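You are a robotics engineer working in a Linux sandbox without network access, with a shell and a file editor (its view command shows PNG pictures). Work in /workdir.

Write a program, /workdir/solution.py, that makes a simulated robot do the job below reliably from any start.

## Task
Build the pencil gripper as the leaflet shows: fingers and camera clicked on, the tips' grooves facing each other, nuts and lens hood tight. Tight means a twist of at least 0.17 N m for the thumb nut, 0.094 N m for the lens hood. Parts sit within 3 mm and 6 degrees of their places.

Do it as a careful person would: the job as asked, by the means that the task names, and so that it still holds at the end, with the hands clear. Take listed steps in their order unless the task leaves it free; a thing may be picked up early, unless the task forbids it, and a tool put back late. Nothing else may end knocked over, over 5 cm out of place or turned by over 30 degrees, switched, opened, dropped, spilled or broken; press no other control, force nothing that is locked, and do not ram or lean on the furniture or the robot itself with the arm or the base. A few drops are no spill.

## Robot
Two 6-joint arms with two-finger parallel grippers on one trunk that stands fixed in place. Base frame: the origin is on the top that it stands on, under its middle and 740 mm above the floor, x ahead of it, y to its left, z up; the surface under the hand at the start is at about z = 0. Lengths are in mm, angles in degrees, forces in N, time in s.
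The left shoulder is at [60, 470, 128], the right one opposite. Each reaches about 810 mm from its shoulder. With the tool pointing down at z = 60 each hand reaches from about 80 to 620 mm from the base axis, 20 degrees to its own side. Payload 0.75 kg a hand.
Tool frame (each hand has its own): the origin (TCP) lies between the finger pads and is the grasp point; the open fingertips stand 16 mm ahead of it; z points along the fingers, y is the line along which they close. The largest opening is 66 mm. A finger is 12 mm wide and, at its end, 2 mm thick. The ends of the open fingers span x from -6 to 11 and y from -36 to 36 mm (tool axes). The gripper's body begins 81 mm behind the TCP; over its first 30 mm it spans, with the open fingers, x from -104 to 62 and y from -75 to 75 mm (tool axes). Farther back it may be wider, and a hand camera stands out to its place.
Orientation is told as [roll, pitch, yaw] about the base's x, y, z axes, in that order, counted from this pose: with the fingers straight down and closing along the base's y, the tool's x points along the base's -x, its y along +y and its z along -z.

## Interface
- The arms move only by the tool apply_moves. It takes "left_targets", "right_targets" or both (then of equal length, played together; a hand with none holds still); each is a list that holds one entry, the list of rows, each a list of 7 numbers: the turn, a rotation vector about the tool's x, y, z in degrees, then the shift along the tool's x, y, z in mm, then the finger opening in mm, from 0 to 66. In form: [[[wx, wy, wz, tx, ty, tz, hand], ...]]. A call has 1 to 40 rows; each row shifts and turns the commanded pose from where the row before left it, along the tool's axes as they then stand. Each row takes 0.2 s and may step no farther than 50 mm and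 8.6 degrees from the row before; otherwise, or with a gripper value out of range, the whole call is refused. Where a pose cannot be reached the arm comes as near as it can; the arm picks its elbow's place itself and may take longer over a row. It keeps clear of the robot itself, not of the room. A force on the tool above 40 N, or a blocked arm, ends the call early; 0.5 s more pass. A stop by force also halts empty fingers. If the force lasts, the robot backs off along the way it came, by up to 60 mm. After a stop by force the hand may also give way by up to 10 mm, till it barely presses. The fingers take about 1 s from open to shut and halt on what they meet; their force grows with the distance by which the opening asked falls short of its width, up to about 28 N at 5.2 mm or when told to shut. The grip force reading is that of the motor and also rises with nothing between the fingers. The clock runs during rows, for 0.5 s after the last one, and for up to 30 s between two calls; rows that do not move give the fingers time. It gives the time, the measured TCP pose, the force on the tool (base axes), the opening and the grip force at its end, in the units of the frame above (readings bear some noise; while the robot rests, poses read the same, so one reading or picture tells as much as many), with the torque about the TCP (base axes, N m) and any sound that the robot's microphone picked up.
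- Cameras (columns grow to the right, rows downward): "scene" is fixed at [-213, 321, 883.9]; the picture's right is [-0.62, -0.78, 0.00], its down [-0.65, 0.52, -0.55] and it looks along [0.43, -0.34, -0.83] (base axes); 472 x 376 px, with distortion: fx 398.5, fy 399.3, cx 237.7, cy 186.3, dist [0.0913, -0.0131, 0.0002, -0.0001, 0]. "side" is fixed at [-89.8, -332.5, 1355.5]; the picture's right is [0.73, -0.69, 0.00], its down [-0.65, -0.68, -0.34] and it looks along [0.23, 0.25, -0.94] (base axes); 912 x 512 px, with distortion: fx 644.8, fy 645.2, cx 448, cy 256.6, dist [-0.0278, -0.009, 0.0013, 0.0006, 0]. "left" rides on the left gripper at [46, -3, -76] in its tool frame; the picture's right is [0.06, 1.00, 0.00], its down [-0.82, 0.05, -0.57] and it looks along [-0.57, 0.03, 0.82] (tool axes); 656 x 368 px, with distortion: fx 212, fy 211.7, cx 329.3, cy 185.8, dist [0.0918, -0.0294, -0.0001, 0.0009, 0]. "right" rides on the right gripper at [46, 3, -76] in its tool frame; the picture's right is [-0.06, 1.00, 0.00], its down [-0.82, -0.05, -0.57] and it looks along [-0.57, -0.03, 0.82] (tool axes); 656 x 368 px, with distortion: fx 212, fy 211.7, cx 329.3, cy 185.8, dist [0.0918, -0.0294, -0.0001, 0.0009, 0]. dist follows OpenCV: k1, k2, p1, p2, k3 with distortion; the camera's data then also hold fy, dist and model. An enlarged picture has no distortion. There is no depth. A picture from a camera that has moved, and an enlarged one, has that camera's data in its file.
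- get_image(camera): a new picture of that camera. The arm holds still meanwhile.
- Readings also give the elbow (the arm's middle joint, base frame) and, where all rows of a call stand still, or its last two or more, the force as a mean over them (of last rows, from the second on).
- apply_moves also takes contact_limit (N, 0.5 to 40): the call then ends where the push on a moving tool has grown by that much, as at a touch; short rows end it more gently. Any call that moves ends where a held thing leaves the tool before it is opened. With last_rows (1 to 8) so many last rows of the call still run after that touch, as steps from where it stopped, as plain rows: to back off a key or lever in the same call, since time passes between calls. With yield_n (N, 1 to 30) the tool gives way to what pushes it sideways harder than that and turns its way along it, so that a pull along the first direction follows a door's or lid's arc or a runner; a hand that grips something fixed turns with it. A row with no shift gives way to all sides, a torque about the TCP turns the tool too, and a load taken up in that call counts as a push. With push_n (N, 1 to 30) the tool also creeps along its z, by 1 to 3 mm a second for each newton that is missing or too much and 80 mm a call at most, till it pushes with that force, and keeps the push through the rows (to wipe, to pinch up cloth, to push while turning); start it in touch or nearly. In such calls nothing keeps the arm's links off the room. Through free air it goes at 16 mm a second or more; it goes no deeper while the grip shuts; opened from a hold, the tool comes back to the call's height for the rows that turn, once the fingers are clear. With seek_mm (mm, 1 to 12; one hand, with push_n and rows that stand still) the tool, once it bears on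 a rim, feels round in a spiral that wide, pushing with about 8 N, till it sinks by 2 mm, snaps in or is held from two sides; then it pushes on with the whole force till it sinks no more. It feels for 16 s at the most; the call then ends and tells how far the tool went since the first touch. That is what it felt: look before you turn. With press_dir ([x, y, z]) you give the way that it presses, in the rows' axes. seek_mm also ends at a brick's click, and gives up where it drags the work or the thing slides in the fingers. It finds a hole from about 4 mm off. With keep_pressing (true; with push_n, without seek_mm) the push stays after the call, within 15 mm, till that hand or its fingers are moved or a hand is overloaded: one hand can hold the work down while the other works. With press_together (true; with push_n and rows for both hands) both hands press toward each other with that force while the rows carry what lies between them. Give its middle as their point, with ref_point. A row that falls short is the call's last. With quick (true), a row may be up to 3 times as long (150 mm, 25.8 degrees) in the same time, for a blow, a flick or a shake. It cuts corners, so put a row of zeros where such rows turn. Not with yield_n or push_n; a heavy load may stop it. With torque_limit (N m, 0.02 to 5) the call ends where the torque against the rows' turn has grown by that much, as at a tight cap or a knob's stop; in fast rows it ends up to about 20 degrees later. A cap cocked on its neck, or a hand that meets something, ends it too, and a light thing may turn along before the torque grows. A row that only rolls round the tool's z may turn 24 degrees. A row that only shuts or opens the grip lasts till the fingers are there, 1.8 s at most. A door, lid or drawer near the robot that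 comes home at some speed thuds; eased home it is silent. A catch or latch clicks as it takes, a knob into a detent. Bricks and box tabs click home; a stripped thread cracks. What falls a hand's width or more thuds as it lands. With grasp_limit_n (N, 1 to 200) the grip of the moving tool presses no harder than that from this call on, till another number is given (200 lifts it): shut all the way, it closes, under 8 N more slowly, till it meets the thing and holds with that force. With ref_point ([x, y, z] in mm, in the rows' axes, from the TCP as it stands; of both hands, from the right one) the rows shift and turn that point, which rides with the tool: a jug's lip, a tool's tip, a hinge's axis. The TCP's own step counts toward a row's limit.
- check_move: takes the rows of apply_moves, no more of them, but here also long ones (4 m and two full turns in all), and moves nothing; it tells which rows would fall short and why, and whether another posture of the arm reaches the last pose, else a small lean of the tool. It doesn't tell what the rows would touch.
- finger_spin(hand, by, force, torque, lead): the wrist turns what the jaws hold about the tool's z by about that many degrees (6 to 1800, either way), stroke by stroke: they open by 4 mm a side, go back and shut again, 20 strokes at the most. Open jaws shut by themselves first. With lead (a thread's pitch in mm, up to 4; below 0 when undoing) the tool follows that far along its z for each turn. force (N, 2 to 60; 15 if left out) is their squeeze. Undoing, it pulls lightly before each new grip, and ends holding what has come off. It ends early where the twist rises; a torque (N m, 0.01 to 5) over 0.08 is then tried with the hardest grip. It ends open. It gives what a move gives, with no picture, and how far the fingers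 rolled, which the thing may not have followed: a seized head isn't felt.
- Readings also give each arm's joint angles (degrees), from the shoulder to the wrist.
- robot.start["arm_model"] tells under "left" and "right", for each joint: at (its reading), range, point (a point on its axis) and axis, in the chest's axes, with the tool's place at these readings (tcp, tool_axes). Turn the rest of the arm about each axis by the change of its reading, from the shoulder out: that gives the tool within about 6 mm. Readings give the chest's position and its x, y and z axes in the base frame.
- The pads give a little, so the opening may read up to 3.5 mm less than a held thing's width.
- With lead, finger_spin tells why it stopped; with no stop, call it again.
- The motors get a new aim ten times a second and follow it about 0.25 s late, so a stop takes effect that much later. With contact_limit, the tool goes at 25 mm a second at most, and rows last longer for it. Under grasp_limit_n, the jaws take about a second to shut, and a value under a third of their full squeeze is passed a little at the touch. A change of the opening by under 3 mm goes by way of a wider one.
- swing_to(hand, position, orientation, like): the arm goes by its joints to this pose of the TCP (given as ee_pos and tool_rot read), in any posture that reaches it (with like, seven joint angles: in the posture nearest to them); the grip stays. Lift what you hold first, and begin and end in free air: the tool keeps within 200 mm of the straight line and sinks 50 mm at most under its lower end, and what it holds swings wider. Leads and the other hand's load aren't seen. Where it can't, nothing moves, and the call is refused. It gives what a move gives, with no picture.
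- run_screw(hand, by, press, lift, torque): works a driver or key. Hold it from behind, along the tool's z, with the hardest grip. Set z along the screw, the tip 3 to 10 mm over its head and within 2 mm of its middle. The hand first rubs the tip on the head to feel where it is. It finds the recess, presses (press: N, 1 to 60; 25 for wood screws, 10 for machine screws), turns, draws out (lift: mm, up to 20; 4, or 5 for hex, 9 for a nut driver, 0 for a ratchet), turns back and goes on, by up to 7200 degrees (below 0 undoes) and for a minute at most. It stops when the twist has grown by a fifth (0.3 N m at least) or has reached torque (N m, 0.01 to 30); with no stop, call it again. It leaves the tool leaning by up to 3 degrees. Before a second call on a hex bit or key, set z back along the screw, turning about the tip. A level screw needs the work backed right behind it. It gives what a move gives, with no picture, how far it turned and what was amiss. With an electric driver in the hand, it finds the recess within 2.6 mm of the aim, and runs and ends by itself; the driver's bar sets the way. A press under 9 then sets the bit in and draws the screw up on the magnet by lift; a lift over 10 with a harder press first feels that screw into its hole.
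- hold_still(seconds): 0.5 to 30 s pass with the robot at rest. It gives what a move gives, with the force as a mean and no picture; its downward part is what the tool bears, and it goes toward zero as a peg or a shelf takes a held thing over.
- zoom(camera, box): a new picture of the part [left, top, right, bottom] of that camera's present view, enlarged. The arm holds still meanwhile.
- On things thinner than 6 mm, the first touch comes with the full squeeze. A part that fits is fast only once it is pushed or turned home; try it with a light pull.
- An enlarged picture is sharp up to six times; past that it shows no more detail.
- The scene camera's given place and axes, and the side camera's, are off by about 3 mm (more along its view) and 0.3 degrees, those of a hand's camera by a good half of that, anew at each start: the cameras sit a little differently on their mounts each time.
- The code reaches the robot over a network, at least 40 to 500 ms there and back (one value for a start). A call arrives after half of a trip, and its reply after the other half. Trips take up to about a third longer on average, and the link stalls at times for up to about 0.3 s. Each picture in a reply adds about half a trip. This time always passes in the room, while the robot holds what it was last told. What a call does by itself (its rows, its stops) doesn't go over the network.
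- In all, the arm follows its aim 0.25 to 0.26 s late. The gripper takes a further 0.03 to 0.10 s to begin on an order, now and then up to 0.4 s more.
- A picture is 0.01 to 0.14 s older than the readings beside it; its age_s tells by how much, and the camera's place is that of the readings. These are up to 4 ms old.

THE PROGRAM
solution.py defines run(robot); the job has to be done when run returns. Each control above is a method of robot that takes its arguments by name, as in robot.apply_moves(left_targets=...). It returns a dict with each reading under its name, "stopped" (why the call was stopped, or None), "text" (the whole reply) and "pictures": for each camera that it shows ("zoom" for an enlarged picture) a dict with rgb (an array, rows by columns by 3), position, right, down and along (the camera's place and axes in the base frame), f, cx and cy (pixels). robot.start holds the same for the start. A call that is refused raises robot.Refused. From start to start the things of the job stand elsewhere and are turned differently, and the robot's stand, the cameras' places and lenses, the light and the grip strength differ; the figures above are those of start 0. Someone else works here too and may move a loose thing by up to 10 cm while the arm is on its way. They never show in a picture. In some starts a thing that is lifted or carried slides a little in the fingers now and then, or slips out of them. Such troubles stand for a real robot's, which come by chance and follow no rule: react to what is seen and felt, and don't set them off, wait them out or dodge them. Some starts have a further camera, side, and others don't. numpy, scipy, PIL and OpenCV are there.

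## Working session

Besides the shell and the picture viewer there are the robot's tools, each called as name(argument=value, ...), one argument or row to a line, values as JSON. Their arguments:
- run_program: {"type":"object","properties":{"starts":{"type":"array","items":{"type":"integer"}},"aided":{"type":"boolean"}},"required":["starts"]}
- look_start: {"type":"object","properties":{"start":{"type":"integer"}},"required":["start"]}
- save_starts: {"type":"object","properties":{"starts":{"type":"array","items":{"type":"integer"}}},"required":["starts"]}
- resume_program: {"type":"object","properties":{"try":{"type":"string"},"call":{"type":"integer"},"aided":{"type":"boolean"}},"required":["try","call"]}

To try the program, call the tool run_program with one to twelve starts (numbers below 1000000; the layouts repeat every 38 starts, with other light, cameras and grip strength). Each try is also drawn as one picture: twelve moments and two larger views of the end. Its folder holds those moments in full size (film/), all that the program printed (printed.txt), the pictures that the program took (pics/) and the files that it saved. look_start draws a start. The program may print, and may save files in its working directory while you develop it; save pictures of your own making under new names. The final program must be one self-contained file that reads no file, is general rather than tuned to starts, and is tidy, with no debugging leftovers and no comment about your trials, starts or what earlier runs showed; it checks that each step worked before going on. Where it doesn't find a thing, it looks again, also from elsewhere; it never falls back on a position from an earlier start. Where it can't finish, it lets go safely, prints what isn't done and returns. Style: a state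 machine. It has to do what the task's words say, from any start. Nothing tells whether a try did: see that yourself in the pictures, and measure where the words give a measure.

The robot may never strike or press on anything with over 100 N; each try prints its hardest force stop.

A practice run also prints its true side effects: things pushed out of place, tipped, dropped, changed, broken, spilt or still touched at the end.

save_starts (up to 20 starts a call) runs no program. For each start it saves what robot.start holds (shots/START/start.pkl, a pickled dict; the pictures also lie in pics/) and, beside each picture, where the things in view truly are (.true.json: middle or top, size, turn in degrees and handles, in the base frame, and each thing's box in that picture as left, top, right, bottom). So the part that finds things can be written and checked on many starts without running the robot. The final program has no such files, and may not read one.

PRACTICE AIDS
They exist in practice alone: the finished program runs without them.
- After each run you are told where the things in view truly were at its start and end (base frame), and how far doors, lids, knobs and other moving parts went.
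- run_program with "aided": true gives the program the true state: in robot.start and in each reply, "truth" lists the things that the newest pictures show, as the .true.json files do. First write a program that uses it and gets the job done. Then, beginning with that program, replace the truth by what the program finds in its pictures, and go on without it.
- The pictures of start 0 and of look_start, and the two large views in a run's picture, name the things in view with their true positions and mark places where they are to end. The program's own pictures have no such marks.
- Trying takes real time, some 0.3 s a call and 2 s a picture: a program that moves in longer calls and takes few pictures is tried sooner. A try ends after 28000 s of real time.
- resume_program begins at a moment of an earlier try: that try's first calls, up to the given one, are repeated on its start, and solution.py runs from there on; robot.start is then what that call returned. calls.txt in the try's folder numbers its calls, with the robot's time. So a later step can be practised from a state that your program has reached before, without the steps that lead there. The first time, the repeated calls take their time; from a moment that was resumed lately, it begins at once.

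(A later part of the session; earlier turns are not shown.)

```bash
cd /workdir/dev; cat p_arm.py
```

```text
from p_frames import *

# ---------------------------------------------------------------- arms

ELBOW, FOREARM, HAND = np.array([59.55, 0, 300]), 300.0, 199.85
UPPER, CRANK = norm(ELBOW), np.arctan2(ELBOW[0], ELBOW[2])
JOINT_RANGE = np.array([[-170, -100, 12, -170, 14, -171], [170, 68, 172, 170, 123, 171]])
JOINT_LAG = np.array([[-0.15, -2.2, -0.7, -0.3, -0.35, -0.25], [0.15, -0.2, 0.15, 0.3, 0.3, 0.25]])
LAG_RANGE = np.array([0.15, 0.9, 0.6, 0.25, 0.3, 0.25])
JOINT_SCATTER = np.array([0.08, 0.17, 0.25, 0.15, 0.15, 0.15])
WIDEST = 66.0


def linkage(sign, joints):
    """The tool's pose from the shoulder, and the twist of each joint."""
    q = np.asarray(joints) * DEG
    waist = rot((0, 0, sign * q[0]))
    elbow, forearm = waist @ rot((0, q[1], 0)) @ ELBOW, waist @ rot((0, q[1] + q[2], 0))
    wrist, rolled = elbow + FOREARM * forearm[:, 2], forearm @ rot((0, 0, sign * q[3]))
    tool = rolled @ rot((0, q[4], 0)) @ rot((0, 0, sign * q[5]))
    axes = np.array([(0, 0, sign), waist[:, 1], waist[:, 1], sign * forearm[:, 2], rolled[:, 1], sign * tool[:, 2]])
    points = np.array([np.zeros(3), np.zeros(3), elbow, wrist, wrist, wrist])
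    return pose(wrist + HAND * tool[:, 2], tool), np.c_[np.cross(points, axes), axes].T


def solve_joints(sign, T):
    """The joints that bring the tool from the shoulder to a pose, or to each of many; NaN beyond the arm's length."""
    wrist = T[..., :3, 3] - HAND * T[..., :3, 2]
    span, bearing = norm(wrist), np.arctan2(wrist[..., 1], wrist[..., 0])
    span = np.where((span > 20) & (span < UPPER + FOREARM), span, np.nan)
    lift = np.arctan2(norm(wrist[..., :2]), wrist[..., 2]) - np.arccos((UPPER ** 2 + span ** 2 - FOREARM ** 2) / (2 * UPPER * span))
    bend = np.arccos((span ** 2 - UPPER ** 2 - FOREARM ** 2) / (2 * UPPER * FOREARM))
    (cb, cp), (sb, sp) = np.cos([bearing, lift + bend]), np.sin([bearing, lift + bend])
    forearm = np.array([(cb * cp, sb * cp, -sp), (-sb, cb, 0 * cb), (cb * sp, sb * sp, cp)])
    M = np.einsum('ij...,...jk->ik...', forearm, T[..., :3, :3])
    return np.stack([sign * bearing, lift - CRANK, bend + CRANK, sign * np.arctan2(M[1, 2], M[0, 2]),
                     np.arccos(np.clip(M[2, 2], -1, 1)), sign * np.arctan2(M[2, 1], -M[2, 0])], -1) / DEG


class Links(Frame):
    """The tool from the shoulder. Its errors are the offsets of the joints' readings."""

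    def __init__(self, estimate, parent, sign):
        self.sign, self.read, self.offsets = sign, np.zeros(6), np.zeros(6)
        super().__init__(estimate, parent, np.eye(4), np.diag(np.array([1.2, 1.0, 1.0, 2.0, 2.0, 4.0]) * DEG) ** 2)

    def own_motion(self):
        return adjoint(self.parent.pose()) @ self.twists

    def correct(self, twist):
        self.offsets = self.offsets + twist / DEG
        self.local, self.twists = linkage(self.sign, self.read + self.offsets)


class Arm:
    """Moves one arm to true poses, making up for the errors of its readings and the friction of its joints."""

    def __init__(self, link, estimate, side):
        self.link, self.estimate, self.side = link, estimate, side
        self.sign = 1 if side == 'right' else -1
        self.shoulder = at(60, -470 * self.sign, 128.2)
        self.stand = Frame(estimate, None, self.shoulder, spread(2.5, 0.35))
        self.links = Links(estimate, self.stand, self.sign)
        self.tool = Frame(estimate, self.links, np.eye(4), spread(0.25, 0.07))
        self.lag, self.opening = JOINT_LAG.copy(), WIDEST
        self.update(link.robot.start)
        self.command = self.resting()
        mount = inv(self.read_pose(self.joints)) @ Picture(link.robot.start['pictures'][side]).read
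        self.mount, self.camera = mount, Frame(estimate, self.tool, mount, spread([1.3, 1.3, 2.5], 0.15))
        self.last_look = self.tool.pose()

    def read_pose(self, joints):
        return self.shoulder @ linkage(self.sign, joints)[0]

    def update(self, reply):
        """Takes the readings; the pose read sharpens the rounded joint angles."""
        q = np.delete(reply[self.side + '_joint angles'], 2)
        turn = Rotation.from_euler('xyz', reply[self.side + '_tool_rot'], degrees=True).as_matrix()
        T, twists = linkage(self.sign, q)
        scale = 1 / np.r_[[0.1] * 3, [0.05 * DEG] * 3]
        J = scale[:, None] * (adjoint(inv(T)) @ twists) * DEG
        miss = scale * twist_between(self.shoulder @ T, pose(reply[self.side + '_ee_pos'], turn) @ DOWN)
        self.joints = self.links.read = q + np.linalg.solve(J.T @ J + np.eye(6) / 0.035 ** 2, J.T @ miss)
        self.links.correct(np.zeros(6))
        self.width = reply[self.side + '_gripper_width']
        self.force = np.array(reply.get(self.side + '_mean force', reply[self.side + '_contact_force']))
        self.twist = reply[self.side + '_wrist_torque'][2]

    def age(self):
        """What a look taught about the play of the arm holds only near the pose of that look."""
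        moved = twist_between(self.last_look, self.tool.pose())
        kept = np.exp(-norm(moved[:3]) / 150 - norm(moved[3:]) / (60 * DEG))
        slot, cov = self.tool.slot, self.estimate.cov
        self.tool.local = twisted(np.eye(4), kept * twist_between(np.eye(4), self.tool.local))
        cov[slot] *= kept
        cov[:, slot] *= kept
        self.tool.loosen((1 - kept ** 2) * spread(0.25, 0.07))
        self.links.loosen(np.eye(6) * (0.01 * DEG) ** 2)
        self.last_look = self.tool.pose()

    def pose(self):
        return self.tool.pose()

    def solve(self, T):
        return wrap(solve_joints(self.sign, inv(self.stand.local) @ T @ inv(self.tool.local)) - self.links.offsets)

    def joints_for(self, T):
        q = self.solve(T)
        return q if (q > JOINT_RANGE[0]).all() and (q < JOINT_RANGE[1]).all() else None

    def pose_at(self, joints):
        return self.stand.local @ linkage(self.sign, joints + self.links.offsets)[0] @ self.tool.local

    def play(self, commands, opening=None, rest=1, **limits):
        """Commands these joint angles row by row."""
        self.opening = self.opening if opening is None else float(np.clip(opening, 0, WIDEST))
        rows = []
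        for q in commands:
            goal = self.read_pose(q)
            whole = twist_between(self.command, goal)
            for left in range(int(max(norm(whole[:3]) / 48, norm(whole[3:]) / (8.3 * DEG))) + 1, 0, -1):
                step = twist_between(self.command, goal) / left
                self.command = twisted(self.command, step)
                rows.append([*map(float, step[3:] / DEG), *map(float, step[:3]), self.opening])
        return self.send(rows, rest, **limits)

    def roll(self, to, pace, **limits):
        """Turns the last joint to this angle, by so many degrees a row; the others keep their command."""
        angle = float(to - self.joints[5]) * self.sign
        count = int(abs(angle) / pace) + 1
        self.command = self.command @ at(yaw=angle)
        return self.send([[0.0, 0.0, angle / count, 0.0, 0.0, 0.0, self.opening]] * count, 1, **limits)

    def send(self, rows, rest, **limits):
        """Tells whether the arm got through the rows. A stop, or a row that falls short, changes the commanded pose."""
        rows, short = rows + [[0.0] * 6 + [self.opening]] * rest, False
        for first in range(0, len(rows), 40):
            reply = self.link.call('apply_moves', **{self.side + '_targets': [rows[first:first + 40]]}, **limits)
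            short |= 'out of reach' in reply['text']
            if reply['stopped']:
                break
        done = not reply['stopped'] and not (short and norm((self.command - self.resting())[:3, 3]) > 20)
        if reply['stopped'] or short:
            self.resync()
        if 'left the tool' in reply['text']:
            raise Trouble('a part has left the hand')
        return done

    def resting(self):
        """The command under which the joints stay as they are."""
        return self.read_pose(self.joints + self.lag.mean(0))

    def follow(self, path, opening=None, rest=1, free=True, **limits):
        """Leads the joints along the path, each commanded ahead by its lag in the way that it turns.
        In free air it learns the lag of the joints that turn to the end."""
        before, lead, commands = self.joints, self.lag.mean(0), []
        closing = path[-1] - ([before] + path)[max(0, len(path) - 3)]
        for q in path:
            turning = abs(q - before) > 0.04
            lead = np.where(turning, np.where(q > before, self.lag[1], self.lag[0]), lead)
            before = np.where(turning, q, before)
            commands.append(q + lead)
        done = self.play(commands, opening, rest, **limits)
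        if done and free and rest:
            self.learn_lag(path[-1], closing * (abs(closing) > 0.3))
        return done

    def learn_lag(self, goal, ways):
        self.lag[(ways > 0).astype(int), range(6)] += 0.35 * np.clip(goal - self.joints, -0.6, 0.6) * (ways != 0)
        self.lag = np.clip(self.lag, JOINT_LAG - LAG_RANGE, JOINT_LAG + LAG_RANGE)

    def paced(self, leg, pace):
        """Rows along a leg of joint angles, eased at both ends."""
        leg = np.array(leg)
        shifts = norm(np.diff([self.pose_at(q)[:3, 3] for q in leg], axis=0))
        along = np.r_[0, np.cumsum(np.maximum(shifts / pace, abs(np.diff(leg, axis=0)).max(1) / 6) + 1e-9)]
        t = np.linspace(0, 1, int(1.3 * along[-1]) + 2)[1:]
        t = (t - 0.6 * np.sin(2 * np.pi * t) / (2 * np.pi)) * along[-1]
        return list(np.array([np.interp(t, along, column) for column in leg.T]).T)

    def glide(self, legs, pace, **how):
        return self.follow([q for leg in legs for q in self.paced(leg, pace)], **how)

    def move(self, goal, pace, **how):
        """A short, straight move."""
        here = self.pose()
        whole = twist_between(here, goal)
        leg = [self.joints_for(twisted(here, t * whole)) for t in np.linspace(0, 1, int(norm(whole[:3]) / 8) + 2)[1:]]
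        if any(q is None for q in leg):
            raise Trouble('a pose is out of reach')
        return self.glide([[self.joints] + leg], pace, **how)

    def nudge(self, steps, free=True):
        """Turns some joints by these small steps while the others rest; on the work, the shoulder rests as heavily as it can."""
        goal, idle = self.joints + steps, self.lag.mean(0)
        idle[1] = idle[1] if free else self.lag[1, 1]
        lead = np.where(steps == 0, idle, np.where(steps > 0, self.lag[1], self.lag[0]))
        done = self.play([goal + lead], rest=2)
        if done and free:
            self.learn_lag(goal, steps)
        return done

    def dip(self, depth):
        """Lowers the tool by the shoulder alone, which keeps it best in line."""
        return self.nudge(np.eye(6)[1] * depth / -self.slopes(self.pose()[:3, 3])[2, 1], free=False)

    def bear(self, heavily):
        """Commands the shoulder alone to rest, or to bear on the work so that the tool never pulls at it."""
        q = solve_joints(self.sign, inv(self.shoulder) @ self.command)
        q[1] = self.joints[1] + (self.lag[1, 1] + 0.2 if heavily else self.lag[:, 1].mean())
        self.play([q], rest=0)

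    def miss(self, goal, point):
        """How far the tool is from the goal at a point of the goal, in the base axes."""
        now = self.pose()
        held = carry(inv(goal), point)
        return np.r_[point - carry(now, held), Rotation.from_matrix(goal[:3, :3] @ now[:3, :3].T).as_rotvec() / DEG]

    def slopes(self, point):
        """How the point and the tool move for a degree of each joint."""
        J = adjoint(pose(-point)) @ self.links.own_motion()
        return np.r_[J[:3] * DEG, J[3:]]

    def offset(self, goal, point, tolerance, above):
        """How far, in tolerances, the tool is from where a dip of above mm would bring it to the goal,
        and how a degree of each joint changes that."""
        miss, J = self.miss(goal, point), self.slopes(carry(self.pose() @ inv(goal), point))
        after_dip = np.eye(6) - np.outer(J[:, 1] / J[2, 1] * (1, 1, 0, 1, 1, 1), np.eye(6)[2])
        return (after_dip @ miss + (0, 0, above, 0, 0, 0)) / tolerance, after_dip @ J / tolerance[:, None]

    def settle(self, goal, point, tolerance, above=0.0, tries=10, free=True):
        """Nudges as few joints as will do till the tool is within the tolerance (x, y, z, and degrees about them)."""
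        miss = self.miss(goal, point)
        if norm(miss[:3]) > 25 or norm(miss[3:]) > 15:
            raise Trouble('the hand is far from its goal')
        for attempt in range(tries):
            miss, J = self.offset(goal, point, np.array(tolerance), above)
            if max(norm(miss[:2]), abs(miss[2:]).max()) < 1 + 0.6 * attempt / tries:
                return attempt
            options = []
            for choice in range(1, 64):
                used = (choice >> np.arange(6)) % 2
                A = J * used
                steps = np.linalg.solve(A.T @ A + 0.05 * np.eye(6), A.T @ miss) * used
                left = miss - A @ steps
                options.append((norm(left[:2]) ** 2 + 0.6 * (left[2:] ** 4).sum() + 0.15 * ((A * JOINT_SCATTER) ** 2).sum(), steps))
            if not self.nudge(min(options, key=lambda option: option[0])[1], free):
                raise Trouble('a move was stopped')
        return tries

    def grip(self, opening, **limits):
        """Opens or shuts the fingers while the joints rest."""
        self.play([self.joints + self.lag.mean(0)], rest=0)
        return self.play([], opening, rest=3, **limits)

    def reaches(self, T, opening):
        """Whether the robot itself lets the tool go from here to T."""
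        step = twist_between(self.command, self.read_pose(self.joints_for(T)))
        reply = self.link.call('check_move', **{self.side + '_targets': [[[*map(float, step[3:] / DEG), *map(float, step[:3]), float(opening)]]]})
        return self.side + ' hand would fall short' not in reply

    def resync(self):
        """Rows only add to the commanded pose; a swing on the spot sets it anew."""
        self.command = self.resting()
        angles = Rotation.from_matrix((self.command @ DOWN)[:3, :3]).as_euler('xyz', degrees=True)
        with contextlib.suppress(self.link.robot.Refused):
            self.link.call('swing_to', hand=self.side, position=self.command[:3, 3].tolist(), orientation=angles.tolist(),
                           like=np.insert(self.joints, 2, 0).tolist())


class Trouble(Exception):
    """A step that went wrong."""


class Link:
    """Passes calls to the robot and its readings to the arms, and counts the catches that are heard to take or let go."""

    def __init__(self, robot):
        self.robot, self.arms, self.clicks = robot, [], 0

    def call(self, name, **arguments):
        reply = getattr(self.robot, name)(**arguments)
        for arm in self.arms:
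            if arm.side + '_joint angles' in reply:
                arm.update(reply)
        sounds = reply['text'].partition('heard:')[2].partition('\n')[0]
        self.clicks += sounds.count('snap') + sounds.count('click') - sounds.count('pop')
        return reply
```

```bash
cd /workdir/dev; cat p_parts.py; cat p_frames.py
```

```text
from p_arm import *

# ---------------------------------------------------------------- the kit
# The axes of the base: x along its studs, y toward the camera post, z up. A part's origin is under its middle.

PLATE = rect(110, 56, corner=8)


def block(w, d, low, high, tint, x=0.0, y=0.0, **more):
    return solid(prism(rect(w, d, x, y), low, high), tint, **more)


def tube(outer, inner, low, high, tint, **more):
    return solid(prism(disc(outer), low, high), tint, [prism(disc(inner), low, high)], **more)


def plate(low, high, tint, openings, bore=6.7, rounding=0.45, **more):
    holes = [disc(bore, x, 0, 16) for x in (-46, 46)] + openings
    return solid(prism(PLATE, low, high), tint, [prism(hole, low, high) for hole in holes], rounding=rounding, **more)


def base_shape():
    return (block(150, 116, 0, 7.5, 'black', y=8, rounding=0.5, weight=0.25)
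            + solid(prism(disc(40, sides=12), 7.5, 22), 'metal', weight=0)
            + solid(prism(PLATE, 21.7, 28), 'metal', rounding=0.45)
            + block(25.9, 33, 21.7, 27.8, 'metal', y=44.5, rounding=0.45)
            + solid(tenon(10.05, 10.05, 0, 48.1, 27.8, 43.9, 1.5, 2.35), 'metal')
            + solid(prism(rect(36.7, 36.7), 28, 32.8), 'black', [prism(rect(31.3, 31.3), 28, 32.8)], rounding=0.3)
            + block(9.05, 42.8, 28, 35.7, 'white', x=28, pockets=[prism(rect(3.2, 37, 28), 29, 35.7)])
            + sum(solid(pin(5.75, x, 28, 93.1, 0.85, 1.6), 'metal') for x in (-46.05, 46.05))
            + sum(solid(prism(disc(9, x, y, 12), 7.5, 9), 'metal', foot=0) for x in (-64.1, 64.1) for y in (-40.05, 40.05)))


def board_shape():
    return block(2.5, 36, 0, 26, 'green') + sum(
        block(1.5, 10, 9, 22, 'black', x=2 * k, y=-7 * k) + block(1.8, 9.9, 12.8, 16.9, 'metal', x=2.15 * k, y=8 * k)
        for k in (-1, 1))


def motor_shape():
    return (block(29.8, 29.8, 0, 6.2, 'metal', rounding=1.2, top=0) + block(29.8, 29.8, 6.2, 23.8, 'black', rounding=1.2)
            + block(29.8, 29.8, 23.8, 30.3, 'metal', rounding=1.2, foot=0) + solid(pin(5.8, 0, 30.3, 56, 1.4, 2.3), 'metal'))


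def guide_shape():
    return (plate(0, 5, 'blue', [disc(8, sides=16)], top=0)
            + plate(5, 16, 'blue', [rect(76.3, 48.4)], foot=0)
            + sum(block(21, 18.75, 5, 14.9, 'blue', x=x, rounding=0.45) for x in (-27.7, 27.7)))


def pinion_shape():
    tooth = [(9.2, -1.1), (11.85, -1.1), (13.75, -0.48), (13.75, 0.48), (11.85, 1.1), (9.2, 1.1)]
    teeth = np.concatenate([tooth @ rot((0, 0, angle * DEG))[:2, :2].T for angle in range(15, 360, 30)])
    return solid(prism(teeth, 0, 10), 'brass', [prism(disc(7), 0, 10)])


def jaw_shape():
    tooth = [(-2.02, -2.22), (-0.54, -6.6), (0.54, -6.6), (2.02, -2.22)]
    teeth = [(x + 2 * np.pi * k, y) for k in range(-4, 5) for x, y in tooth]
    return (solid(prism(np.array([(-32, 6.5), (-32, -2.22), *teeth, (32, -2.22), (32, 6.5)]), 0, 9.9), 'grey')
            + solid(tenon(12, 9, -16, 2.1, 9.9, 34, 1.45, 2.35), 'grey'))


def finger_shape():
    return (block(18.75, 15.7, 0, 16.7, 'white', y=10, rounding=0.65) + block(12, 19.1, 0, 16.7, 'white', y=-7.3, rounding=0.65)
            + solid(tenon(8, 12, 0, -8.95, 16.7, 52, 1.45, 2.25), 'white'))


def tip_shape():
    head = np.array([(-7.35, 15.7), (7.35, 15.7), (7.35, 19.15), (4.2, 23), (7.35, 26.9), (7.35, 30), (-2.1, 30), (-7.35, 23.9)])
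    return (block(14.4, 18.1, 0, 15.7, 'red', rounding=0.6, top=0)
            + solid([np.insert(head, 1, y, axis=1) for y in (9.2, -9.2)], 'red', rounding=0.3))


class Kind:
    """A sort of thing. It looks the same again after a turn of period degrees (0: it is round), and, if it flips, upside down.
    A grip is a point between the pads, the axis along which they close, and the width there; rough grips only serve to lay it
    elsewhere. It comes upright, on its rest if it has one; tipped over, one of its downs points at the table.
    tight is the twist in N m that a threaded part needs."""

    def __init__(self, name, shape, period, grips=(), rough=(), downs=(), flips=False, rest=None, tight=0.0):
        self.name, self.shape, self.period, self.grips, self.rough = name, shape, period, grips, rough
        self.rest, self.tight, self.threaded = rest, tight, tight > 0
        self.tints = [shape.tints[0]] + (rest.tints if rest else [])
        self.low, self.high = shape.corners().min(0), shape.corners().max(0)
        self.centre, self.radius = (self.low + self.high) / 2, norm(self.high - self.low) / 2
        self.turns = [at(yaw=angle) for angle in range(0, 360, period or 15)]
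        self.likes = self.turns + [pose(2 * self.centre) @ DOWN @ turn for turn in self.turns if flips]
        tips = [aligning(down, (0, 0, -1)) for down in downs]
        self.lays = [at(z=-rest.low[2] if rest else 0)] + [at(z=-carry(T, shape.corners())[:, 2].min()) @ T for T in tips]

    def shape_at(self, lay):
        return self.shape + self.rest.shape if self.rest and lay is self.lays[0] else self.shape


HOLDER = Kind('board holder', block(40.1, 56, -5, 7.65, 'wood', rounding=0.45), 180)
STAND = Kind('cover stand', block(70.1, 40.3, -12, 0, 'wood'), 180)
PEDESTAL = Kind('pedestal', solid(prism(disc(222, sides=8) @ rot((0, 0, np.pi / 8))[:2, :2], 0, 12), 'black')
                + solid(prism(disc(150, sides=12), 12, 170), 'black'), 360)
POLE = Kind('pole', solid(prism(disc(116, sides=12), 0, 45), 'grey') + block(76, 76, 45, 85, 'black')
            + sum(block(56, 56, z, z + 100, 'black') for z in range(85, 585, 100)), 360)
BASE = Kind('base', base_shape(), 360)
BOARD = Kind('driver board', board_shape(), 180, [(0, 0, 17, 'y', 36), (3.6, 0, 17, 'y', 36)], [(0, 0, 13, 'z', 26)],
             [(1, 0, 0)], rest=HOLDER)
MOTOR = Kind('motor', motor_shape(), 90, [(0, 0, 19, 'y', 29.8)], [(0, 0, 28, 'z', 56)], [(1, 0, 0)])
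RING = Kind('light ring', plate(0, 8, 'mint', [rect(76, 48.1)], 6.4), 180, [(0, 0, 7.4, 'y', 56)],
            [(x, 0, 7.4, 'y', 56) for x in (-35, 35)] + [(0, y, 7.4, 'y', 4) for y in (-26, 26)], flips=True)
SHELL = Kind('motor shell', plate(0, 24, 'black', [rect(76.1, 48.1)], 6.9), 180, [(0, 0, 15, 'y', 56)],
             [(x, 0, 18, 'y', 56) for x in (-35, 35)] + [(0, y, 12, 'z', 24) for y in (-24, 24)], [(1, 0, 0), (0, 1, 0)], True)
GUIDE = Kind('jaw guide', guide_shape(), 180, [(0, 0, 9, 'y', 56)],
             [(x, 0, 8, 'y', 56) for x in (-35, 35)] + [(0, y, 8, 'z', 16) for y in (-24, 24)], [(1, 0, 0), (0, 1, 0), (0, 0, 1)])
PINION = Kind('pinion', pinion_shape(), 30, [(0, 0, 8, 'y', 26.8)], [], [(1, 0, 0)], True)
JAW = Kind('toothed jaw', jaw_shape(), 360, [(-16, 2.1, 21, 'y', 9), (-16, 2.1, 21, 'x', 12), (-16, -0.2, 21, 'x', 12)],
           [(10, 1, 4.95, 'z', 9.9), (10, 0, 7, 'y', 13.1)], [(0, 1, 0), (0, -1, 0.1)])
COVER = Kind('slotted cover', plate(0, 6, 'metal', [rect(57.8, 10.6, 0, y) for y in (-19.1, 19.1)] + [disc(16.75)], 6.8, 0.3),
             180, [(0, 0, 3.5, 'y', 56), (0, 0, 7.2, 'y', 56)], [(x, 0, 7.2, 'y', 56) for x in (-35, 35)], [(0, 0, -1)], True, STAND)
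BEARING = Kind('ball bearing', tube(15.5, 7.15, 0, 9.5, 'metal', rounding=0.5) + tube(13.7, 9.65, 9.5, 9.55, 'seal', foot=0)
               + tube(13.7, 9.65, -0.05, 0, 'seal', top=0), 0, [(0, 0, 10, 'y', 15.5)], [(0, 0, 4.75, 'z', 9.6)], [(1, 0, 0)], True)
NUT = Kind('thumb nut', solid(prism(disc(13.7), 0, 12.15), 'brass') + tube(23.7, 6.6, 12.15, 24, 'brass'), 0,
           [(0, 0, 16, 'y', 23.7)], [(0, 0, 12, 'z', 24)], [(1, 0, 0), (0.93, 0, -0.38), (0, 0, 1)], tight=0.17)
FINGER = Kind('gripper finger', finger_shape(), 360,
              [(0, 10, 11, 'x', 18.75), (0, -8.95, 29, 'x', 8), (0, -8.95, 29, 'y', 12), (0, 0.5, 10, 'y', 34.7)],
              [(0, 10, 8.35, 'z', 16.7)], [(0.98, -0.17, 0.07), (-0.98, -0.17, 0.07), (0, 1, 0), (0, -1, 0), (0, 0.85, 0.53)])
TIP = Kind('grooved tip', tip_shape(), 360, [(0, 0, 15, 'y', 18.3), (0, 0, 12, 'x', 14.6), (0, 0, 24, 'x', 14.7)],
           [(2, 0, 15, 'z', 30)], [(1, 0, 0), (-1, 0, 0), (0, 1, 0), (0, -1, 0)])
POST = Kind('camera post', block(18.75, 18.75, 0, 40, 'orange', rounding=1.05) + solid(tenon(8.95, 8.95, 0, 0, 40, 49, 1.45, 2.2), 'orange'),
            90, [(0, 0, 31, 'y', 18.75), (-3.5, 0, 34, 'y', 18.75)], [(0, 0, 24.5, 'z', 49)], [(1, 0, 0)])
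CAMERA = Kind('camera', solid(prism(rect(28.05, 28.05, corner=4.25), 0, 23.9), 'grey', rounding=0.25)
              + solid(pin(11.45, 0, 23.9, 30.7, 0.9, 1.2), 'black'), 90, [(0, 0, 16, 'y', 28)], [(0, 0, 15.35, 'z', 30.7)],
              [(1, 0, 0), (0.6, 0, 0.8), (0, 0, 1)])
HOOD = Kind('lens hood', tube(21.8, 12.45, 0, 13.9, 'black'), 0, [(0, 0, 8.5, 'y', 21.8)], [(0, 0, 6.95, 'z', 13.9)],
            [(1, 0, 0)], True, tight=0.094)
PLATES, SLIDING = (RING, SHELL, GUIDE, COVER), (JAW, FINGER, TIP)


class Step:
    """A part's seat on the base. It first meets what takes it entry mm above that, and comes to bear bears mm above it.
    What takes it is the part of step on, or the base. lead is the point of the part that has to be placed best,
    to within play mm. The finger ends may meet the assembly over the last sink mm.
    free is the doubt that a part's way to slide or turn adds, slack how far it may seem to be off its seat."""

    def __init__(self, kind, seat, entry, on=None, lead=(0, 0, 0), play=0.5, bears=0.0, sink=0.0, clicks=False):
        self.kind, self.seat, self.entry, self.on, self.lead = kind, seat, entry, on, np.array(lead, float)
        self.play, self.bears, self.sink, self.clicks = play, bears, sink, clicks
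        self.hover, self.fastens = entry + 10 + 0.3 * kind.radius, clicks or kind.threaded
        slides, turns = kind in SLIDING, kind.period < 90
        self.free = spread((1.5 * slides, 0, 0), (0, 0, 6 * (kind is PINION)))
        self.slack = np.r_[7 if slides and kind is not TIP else 2.2, 2.2, 2.5, np.array([5.5, 5.5, 180 if turns else 5]) * DEG]


STEPS = [Step(BOARD, at(28, 0, 28), 7.7, play=0.3),
         Step(MOTOR, at(0, 0, 28), 4.8, play=0.4),
         Step(RING, at(0, 0, 28), 65.1, play=0.4),
         Step(SHELL, at(0, 0, 36), 57.1),
         Step(GUIDE, at(0, 0, 60), 33.1),
         Step(PINION, at(0, 0, 65), 19, on=1),
         Step(JAW, at(0, 16.9, 65), 11, on=4, play=0.35),
         Step(JAW, at(0, -16.9, 65, 180), 11, on=4, play=0.35),
         Step(COVER, at(0, 0, 76), 23, bears=2.5, sink=2.5),
         Step(BEARING, at(0, 0, 75), 9, on=1, play=0.35, bears=3.5, sink=3.5),
         Step(NUT, at(-46, 0, 82), 11.1, bears=6),
         Step(NUT, at(46, 0, 82), 11.1, bears=6),
         Step(FINGER, at(-16, 9, 87), 12, on=6, lead=(0, 10, 0), bears=1, clicks=True),
         Step(FINGER, at(16, -9, 87, 180), 12, on=7, lead=(0, 10, 0), bears=1, clicks=True),
         Step(TIP, at(-16, 0, 123), 16, on=12),
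         Step(TIP, at(16, 0, 123, 180), 16, on=13),
         Step(POST, at(0, 48.1, 28), 15.9),
         Step(CAMERA, at(0, 48.1, 68.6), 8.4, on=16, bears=1, clicks=True),
         Step(HOOD, at(0, 48.1, 92.5), 6.8, on=17, bears=3)]
KINDS = [BASE, *dict.fromkeys(step.kind for step in STEPS)]


# ---------------------------------------------------------------- the gripper

def finger_rings(levels):
    return [ring(rect(front - back, outer - inner, (front + back) / 2, (inner + outer) / 2), z)
            for z, back, front, inner, outer in levels]


FINGER_END = solid(finger_rings([(-30, -17.4, 17.55, 4.35, 22.35), (16, -1.37, 8.63, -0.1, 1.55)]), 'black', foot=0)
FINGER_ROOT = solid(finger_rings([(-70, -22, 27, 4, 32), (-52, -26, 31, 4, 34), (-44, -23, 28.5, 4, 34),
                                  (-38, -20, 24, 4, 32), (-30, -17, 15, 4, 24)]), 'black', weight=0)
PADS = pose((3, 0, 12))


def both_fingers(shape, width):
    one = shape.placed(at(y=width / 2))
    return one + one.placed(np.diag([1.0, -1, 1, 1]))
from p_geom import *

# ---------------------------------------------------------------- what is known of all poses

class Estimate:
    """One Kalman filter over the errors of all frames: arms, cameras and things."""

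    def __init__(self):
        self.frames, self.cov = [], np.zeros((0, 0))

    def add(self, frame):
        self.frames.append(frame)
        self.cov = np.pad(self.cov, (0, 6))
        return slice(len(self.cov) - 6, len(self.cov))

    def slopes(self, viewer, frame):
        return adjoint(inv(frame.pose())) @ (frame.motion() - viewer.motion())

    def doubt(self, viewer, frame):
        H = self.slopes(viewer, frame)
        return H @ self.cov @ H.T

    def learn(self, viewer, frame, seen, info, pull, floor):
        """Takes in that the frame was seen at this pose from the viewer. floor is the least doubt of such a sight."""
        H, total = self.slopes(viewer, frame), np.zeros(len(self.cov))
        for _ in range(3):
            H = self.slopes(viewer, frame)
            miss = twist_between(inv(viewer.pose()) @ frame.pose(), seen) + H @ total
            gain = self.cov @ H.T @ np.linalg.inv(np.eye(6) + info @ (H @ self.cov @ H.T + floor))
            step = gain @ (info @ miss + pull) - total
            for each in self.frames:
                each.correct(step[each.slot])
            total += step
        self.cov = self.cov - gain @ info @ H @ self.cov
        self.cov = (self.cov + self.cov.T) / 2


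class Frame:
    """A pose in the axes of a parent frame."""

    def __init__(self, estimate, parent, local, doubt):
        self.estimate, self.slot = estimate, estimate.add(self)
        self.put(parent, local, doubt)

    def put(self, parent, local, doubt):
        self.parent, self.local = parent, local
        self.estimate.cov[self.slot] = self.estimate.cov[:, self.slot] = 0
        self.loosen(doubt)

    def loosen(self, doubt):
        self.estimate.cov[self.slot, self.slot] += doubt

    def pose(self):
        return self.local if self.parent is None else self.parent.pose() @ self.local

    def own_motion(self):
        return adjoint(self.pose())

    def motion(self):
        """The twist in the base axes that each error of the estimate gives this frame."""
        G = np.zeros((6, len(self.estimate.cov))) if self.parent is None else self.parent.motion()
        G[:, self.slot] += self.own_motion()
        return G

    def correct(self, twist):
        self.local = twisted(self.local, twist)
```

```bash
cd /workdir/dev; cat x_debug.py; cat tr.py; cat ld.py; ls ../runs/031_start32 | head -30
```

```text
from p_job import *
# dev only: trace to trace.txt, overlays to ov_*.jpg, states to state_*.pkl / pic_*.gz
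import os,sys,time,pickle,gzip
np.set_printoptions(precision=2,suppress=True,linewidth=200)
_T=open('trace.txt','w');_N=[0,0,0.];_T0=time.process_time()
def say(*a): print(f'[{_N[0]}]',*a,file=_T,flush=True)
def tw(t): return np.r_[t[:3],t[3:]/DEG].round(2)
_call=Link.call
def call(self,name,**k):
    r=_call(self,name,**k);_N[0]+=1
    if name in('apply_moves','finger_spin','hold_still','swing_to'):
        s=k.get('hand') or ('left' if 'left_targets' in k else 'right');a=[x for x in self.arms if x.side==s][0]
        more=[l for l in r['text'].split('\n') if not l.startswith(('left','right','chest','t:','stops so far','chest')) or 'out of reach' in l]
        qc=solve_joints(a.sign,inv(a.shoulder)@a.command)
        say('    ',name[:5],s[0],len(k.get(s+'_targets',[[]])[0]),a.pose()[:3,3].round(1),'lag',wrap(qc-a.joints).round(2),'F',a.force.round(1),'' if not any(t.parent is a.tool for t in _C[0].things) else 'h %.1f'%[t for t in _C[0].things if t.parent is a.tool][0].pose()[2,3],'Mz',r[s+'_wrist_torque'][2],'w',a.width,'g',r[s+'_grasp_force'],{x:v for x,v in k.items() if not x.endswith('targets') and name!='swing_to'} or '',*more)
    return r
Link.call=call
def dots(im,p,shape,X,screen,sp,c):
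    for u,v in p.project(carry(X,outline(shape,X,p,screen,sp)[0])).round().astype(int):
        if 0<=v<im.shape[0] and 0<=u<im.shape[1]: im[v,u]=c
def bright(p): return (255*(p.rgb/255.)**.7).astype(np.uint8)
def save(im,name): _N[1]+=1;cv2.imwrite(f'ov_{_N[0]:04d}_{_N[1]:03d}_{name.split()[-1]}.jpg',im[...,::-1],[1,92])
def draw(picture,shape,T,screen,name,T0=None):
    im=bright(picture)
    if T0 is not None: dots(im,picture,shape,T0,screen,7,(255,0,255))
    dots(im,picture,shape,T,screen,3,(0,255,255));save(im,name)
_refit=Eye.refit
def refit(self,picture,thing,*a):
    T0=thing.pose();c0=self.cell.estimate.cov[thing.slot,thing.slot].copy();f=_refit(self,picture,thing,*a)
    if abs(c0-self.cell.estimate.cov[thing.slot,thing.slot]).max()>0: say('  LOOSE fit',thing.kind.name,tw(twist_between(T0,self.place(picture)@f.T)))
    return f
Eye.refit=refit
def logged(name):
    fn=getattr(Eye,name)
    def g(self,picture,thing,*a,fit=None):
        T0=inv(self.place(picture))@thing.pose();a=list(a)
        if a and isinstance(a[-1],Fit): fit=a.pop()
        f=fit or self.fit(picture,thing);sc=self.screen(picture,[thing]);r=fn(self,picture,thing,*a,fit=f)
        if picture.size[0]!=STRIP[0]:
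            say('  fit',self.name,thing.kind.name,'q %.2f n %d f %.0f'%(f.quality,f.length,picture.f),'moved',tw(twist_between(T0,f.T)),'score %.2f'%r if name=='recognise' else '')
            if name=='see' and (thing.kind is not BASE or f.quality<.6): draw(picture,thing.shape(),f.T,sc,thing.kind.name,T0)
        return r
    setattr(Eye,name,g)
logged('see');logged('recognise')
_enter=Sighting.enter
def enter(self,eye,picture,thing=None):
    r=_enter(self,eye,picture,thing)
    if picture.size[0]!=STRIP[0] or _J[0].base:
        say('  SIGHTED',self.kind.name,'lay',None if self.lay is None else [l is self.lay for l in self.kind.lays].index(True),r.middle().round(),'up',r.pose()[2,:3],'score %.2f q %.2f'%(self.score,self.fit.quality))
        if picture.size[0]!=STRIP[0]: draw(picture,r.shape(),self.fit.T,None,'new'+self.kind.name.split()[-1])
    return r
Sighting.enter=enter
_confirm=confirm
def confirm(eye,part):
    r=_confirm(eye,part)
    if not r: p=_P[0];draw(p,part.shape(),inv(eye.place(p))@part.pose(),None,'gone'+part.kind.name.split()[-1])
    return r
_pg=propped_guesses
def propped_guesses(eye,p,kind,terrain):
    t=time.process_time();r=_pg(eye,p,kind,terrain);im=bright(p)
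    for g in r: dots(im,p,kind.shape,g.fit.T,None,2,(255,255,0))
    say('  guesses %.0fs'%(time.process_time()-t),[(carry(g.T,kind.centre).round().tolist(),round(float(g.score),2)) for g in r])
    if r: save(im,'guess')
    return r
_study=study
def study(eye,kind,T,terrain):
    r=_study(eye,kind,T,terrain)
    if not r: p=_P[0];draw(p,kind.shape,inv(eye.place(p))@T,None,'none'+kind.name.split()[-1]);say('  STUDY none',carry(T,kind.centre).round())
    return r
_proof=proof
def proof(*a):
    r=_proof(*a)
    if sys._getframe(1).f_code.co_name=='examine': say('  proof %.2f'%r)
    return r
_scan=scan
def scan(eye,p,*a,**k):
    _scan(eye,p,*a,**k);im=bright(p)
    for t in eye.cell.lying(): dots(im,p,t.shape(),inv(eye.place(p))@t.pose(),None,2,(0,255,255))
    save(im,'pan')
def groundmap(c):
    G=c.ground;im=np.dstack([np.minimum(G.heights(60)*3,255),G.bare*90,G.seen*90]).astype(np.uint8);im=cv2.resize(im,None,fx=2,fy=2,interpolation=0)
    for t in c.things: cv2.polylines(im,[((cv2.convexHull(t.corners()[:,:2].astype(np.float32))[:,0]-G.CORNER)/2)[:,::-1].astype(np.int32)],True,(255,255,255))
    cv2.imwrite(f'ground_{_N[0]:04d}.png',im[::-1,::-1][70:480,140:-140,::-1])
def calib(a): say('  calib',a.side,a.links.offsets.round(2),tw(twist_between(a.shoulder,a.stand.local)),tw(twist_between(a.mount,a.camera.local)),tw(twist_between(np.eye(4),a.tool.local)))
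_C=[None];_J=[None];_P=[None];_S=[''];_ci=Cell.__init__;_ji=Job.__init__
def ci(self,robot): _C[0]=self;_ci(self,robot)
def ji(self,robot): _J[0]=self;_ji(self,robot)
Cell.__init__=ci;Job.__init__=ji
def traced(name):
    f=getattr(Job,name)
    def g(self,*a):
        e=self.errand;_S[0]=name;st=self.step if self.remaining() else None
        say('==',name,STEPS.index(st) if st else 19,'cpu %.0f'%time.process_time(),*a)
        if name in('approach','grasp') or name=='carry' and e.take.opening is None: say('   plan',e.arm.side,e.part.kind.name,e.part.pose()[:3,3].round(),'tilt %.0f'%lean_of(e.part.pose()),'cost %.1f'%e.cost,'lean %.0f'%lean_of(e.hold.tool),'w %.1f'%e.hold.width,'open',e.take.opening,e.put and e.put.opening,'ROUGH'*e.hold.rough,'yaw %.0f'%yaw_of(e.grasp_pose()@DOWN),'RELAY %s'%e.spot[:3,3].round() if e.spot is not None else '')
        if name in('insert','press','release','start_thread','centre') and e.part.held: say('   part vs seat',tw(twist_between(self.place(),e.part.pose())),'in hand',tw(twist_between(inv(e.hold.tool),e.part.local)))
        r=f(self,*a)
        if name=='verify' and st in self.mounted: say('   MOUNTED',e.part.kind.name,tw(twist_between(st.seat,e.part.local)),'base',self.base.pose()[:3,3],'%.2f'%yaw_of(self.base.pose()));calib(e.arm)
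        if name in('survey','search'): say('   things',[(t.kind.name.split()[-1],*map(int,t.pose()[:2,3]),round(float(t.score),2)) for t in self.cell.lying() if name=='survey' or t.kind is st.kind]);groundmap(self.cell)
        return r
    setattr(Job,name,g)
for n in 'survey search calibrate choose approach grasp review carry rethink set_down lay_aside align insert wiggle press centre start_thread run_down tighten secure release verify inspect finish recover back_off return_to_thread let_go report'.split(): traced(n)

KN={k.name:k for k in globals().copy().values() if isinstance(k,Kind)}
class P(pickle.Pickler):
    def persistent_id(s,o):
        if isinstance(o,Kind) and KN.get(o.name) is o: return o.name
        if isinstance(o,Step): return 'step %d'%STEPS.index(o)
        if o is _C[0].link.robot: return 'robot'
        if isinstance(o,type) and globals().get(o.__name__) is o: return 'class '+o.__name__
    def reducer_override(s,o):
        if isinstance(o,Picture): return object.__new__,(Picture,),{k:v for k,v in o.__dict__.items() if k in('f','centre','size','read','turn')}
        if isinstance(o,Eye): return object.__new__,(Eye,),dict(o.__dict__,data={'dist':o.data['dist']})
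        if isinstance(o,Thing): return object.__new__,(Thing,),dict(o.__dict__,relief=None)
        if type(o).__name__ in globals() and globals()[type(o).__name__] is type(o): return object.__new__,(type(o),),o.__dict__
        return NotImplemented
def load(f,robot):
    class U(pickle.Unpickler):
        def persistent_load(s,i): return robot if i=='robot' else globals()[i[6:]] if i.startswith('class ') else STEPS[int(i[5:])] if i.startswith('step ') else KN[i]
    return U(gzip.open(f,'rb')).load()
def dump(o,f):
    try:
        with gzip.open(f,'wb',1) as g: P(g).dump(o)
    except Exception as x: say('no state',x)
_choose=Job.choose
def choose(self):
    f=f'state_{_N[0]}.gz';os.path.exists(f) or dump(self,f);return _choose(self)
Job.choose=choose
def kept(name):
    fn=getattr(Eye,name)
    def g(self,*a,**k):
        p=_P[0]=fn(self,*a,**k);dump((_J[0],self,p,cv2.imencode('.jpg',p.rgb,[1,98,cv2.IMWRITE_JPEG_SAMPLING_FACTOR,0x111111])[1],_S[0]),f'pic_{_N[0]}.gz');return p
    setattr(Eye,name,g)
kept('aim');kept('panorama')
def resume(robot,f):
    j=_J[0]=load(f,robot);_C[0]=j.cell;_N[0]=int(f.split('_')[-1][:-3]);j.survey=j.choose;j.run()
# tr.py RUN [from] [to] [-v] : compact view of a trace
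import sys,glob,re
v='-v' in sys.argv;a=[x for x in sys.argv[1:] if x!='-v']
d=glob.glob(f'/workdir/runs/{a[0]}')[0];lo=int(a[1]) if len(a)>1 else 0;hi=int(a[2]) if len(a)>2 else 1e9
st=''
for l in open(d+'/trace.txt'):
    m=re.match(r'\[(\d+)\]\s*(.*)',l)
    if not m: continue
    n,t=int(m[1]),re.sub(r' +',' ',m[2]).replace('[ ','[').replace(' ]',']')
    if t.startswith('=='): st=t.split()[1]
    if not lo<=n<=hi: continue
    if t.startswith(('apply','swing','finge','hold_')):
        extra=re.search(r' g [-\d.]+ (.*)',t);extra=extra[1].strip() if extra else ''
        if not v:
            if st not in('insert','wiggle','press','tighten','screw') and not extra: continue
            t=re.sub(r'lag \[.*?\] ','',t);t=re.sub(r' Mz [-\d.]+','',t) if st not in('tighten','screw') else t;t=t.replace('apply ','')
    elif not v and (t.startswith('calib') or t.startswith('fit') and float(re.search(r' q ([\d.]+)',t)[1])>.6 or t.startswith('==') and st not in('insert','wiggle','recover','align','set_down')): continue
    print(n,t[:420])
# exec(open('ld.py').read()) with a dev build; j=state(run,call); j,eye,p=shot(run,call)
import os,sys,glob
os.environ['OMP_NUM_THREADS']=os.environ['OPENBLAS_NUM_THREADS']='1'
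os.makedirs('/tmp/ld',exist_ok=True);os.chdir('/tmp/ld')
exec(compile(open('/workdir/solution.py').read(),'/workdir/solution.py','exec'))
def rundir(run): return glob.glob(f'/workdir/runs/{run}')[0]
def state(run,n):
    j=_J[0]=load(f'{rundir(run)}/state_{n}.gz',None);_C[0]=j.cell;return j
def shot(run,n):
    j,eye,q,jpg,st=load(f'{rundir(run)}/pic_{n}.gz',None);_C[0]=j.cell;_J[0]=j;R=q.read
    p=Picture(dict(rgb=cv2.imdecode(jpg,1),f=q.f,cx=q.centre[0]+.5,cy=q.centre[1]+.5,position=R[:3,3],right=R[:3,0],down=R[:3,1],along=R[:3,2]));p.turn=q.turn
    return j,eye,p
def show(*ims,cols=2):
    h=max(i.shape[0] for i in ims);w=max(i.shape[1] for i in ims);ims=[np.pad(i,((0,h-i.shape[0]),(0,w-i.shape[1]),(0,0))) for i in ims];cols=min(cols,len(ims))
    while len(ims)%cols: ims.append(ims[0]*0)
    cv2.imwrite('/tmp/v.png',np.vstack([np.hstack(ims[i:i+cols]) for i in range(0,len(ims),cols)])[...,::-1])
calls.txt
film
film.png
ground_0060.png
ground_0526.png
ov_0013_001_pan.jpg
ov_0018_002_pan.jpg
ov_0023_003_pan.jpg
ov_0028_004_pan.jpg
ov_0033_005_pan.jpg
ov_0040_006_pan.jpg
ov_0045_007_pan.jpg
ov_0050_008_pan.jpg
ov_0055_009_pan.jpg
ov_0060_010_pan.jpg
ov_0077_011_board.jpg
ov_0085_012_board.jpg
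ov_0089_013_board.jpg
ov_0099_014_board.jpg
ov_0108_015_board.jpg
ov_0112_016_motor.jpg
ov_0120_017_motor.jpg
ov_0124_018_motor.jpg
ov_0130_019_motor.jpg
ov_0135_020_motor.jpg
ov_0144_021_motor.jpg
ov_0148_022_ring.jpg
ov_0156_023_ring.jpg
ov_0160_024_ring.jpg
ov_0166_025_ring.jpg
```

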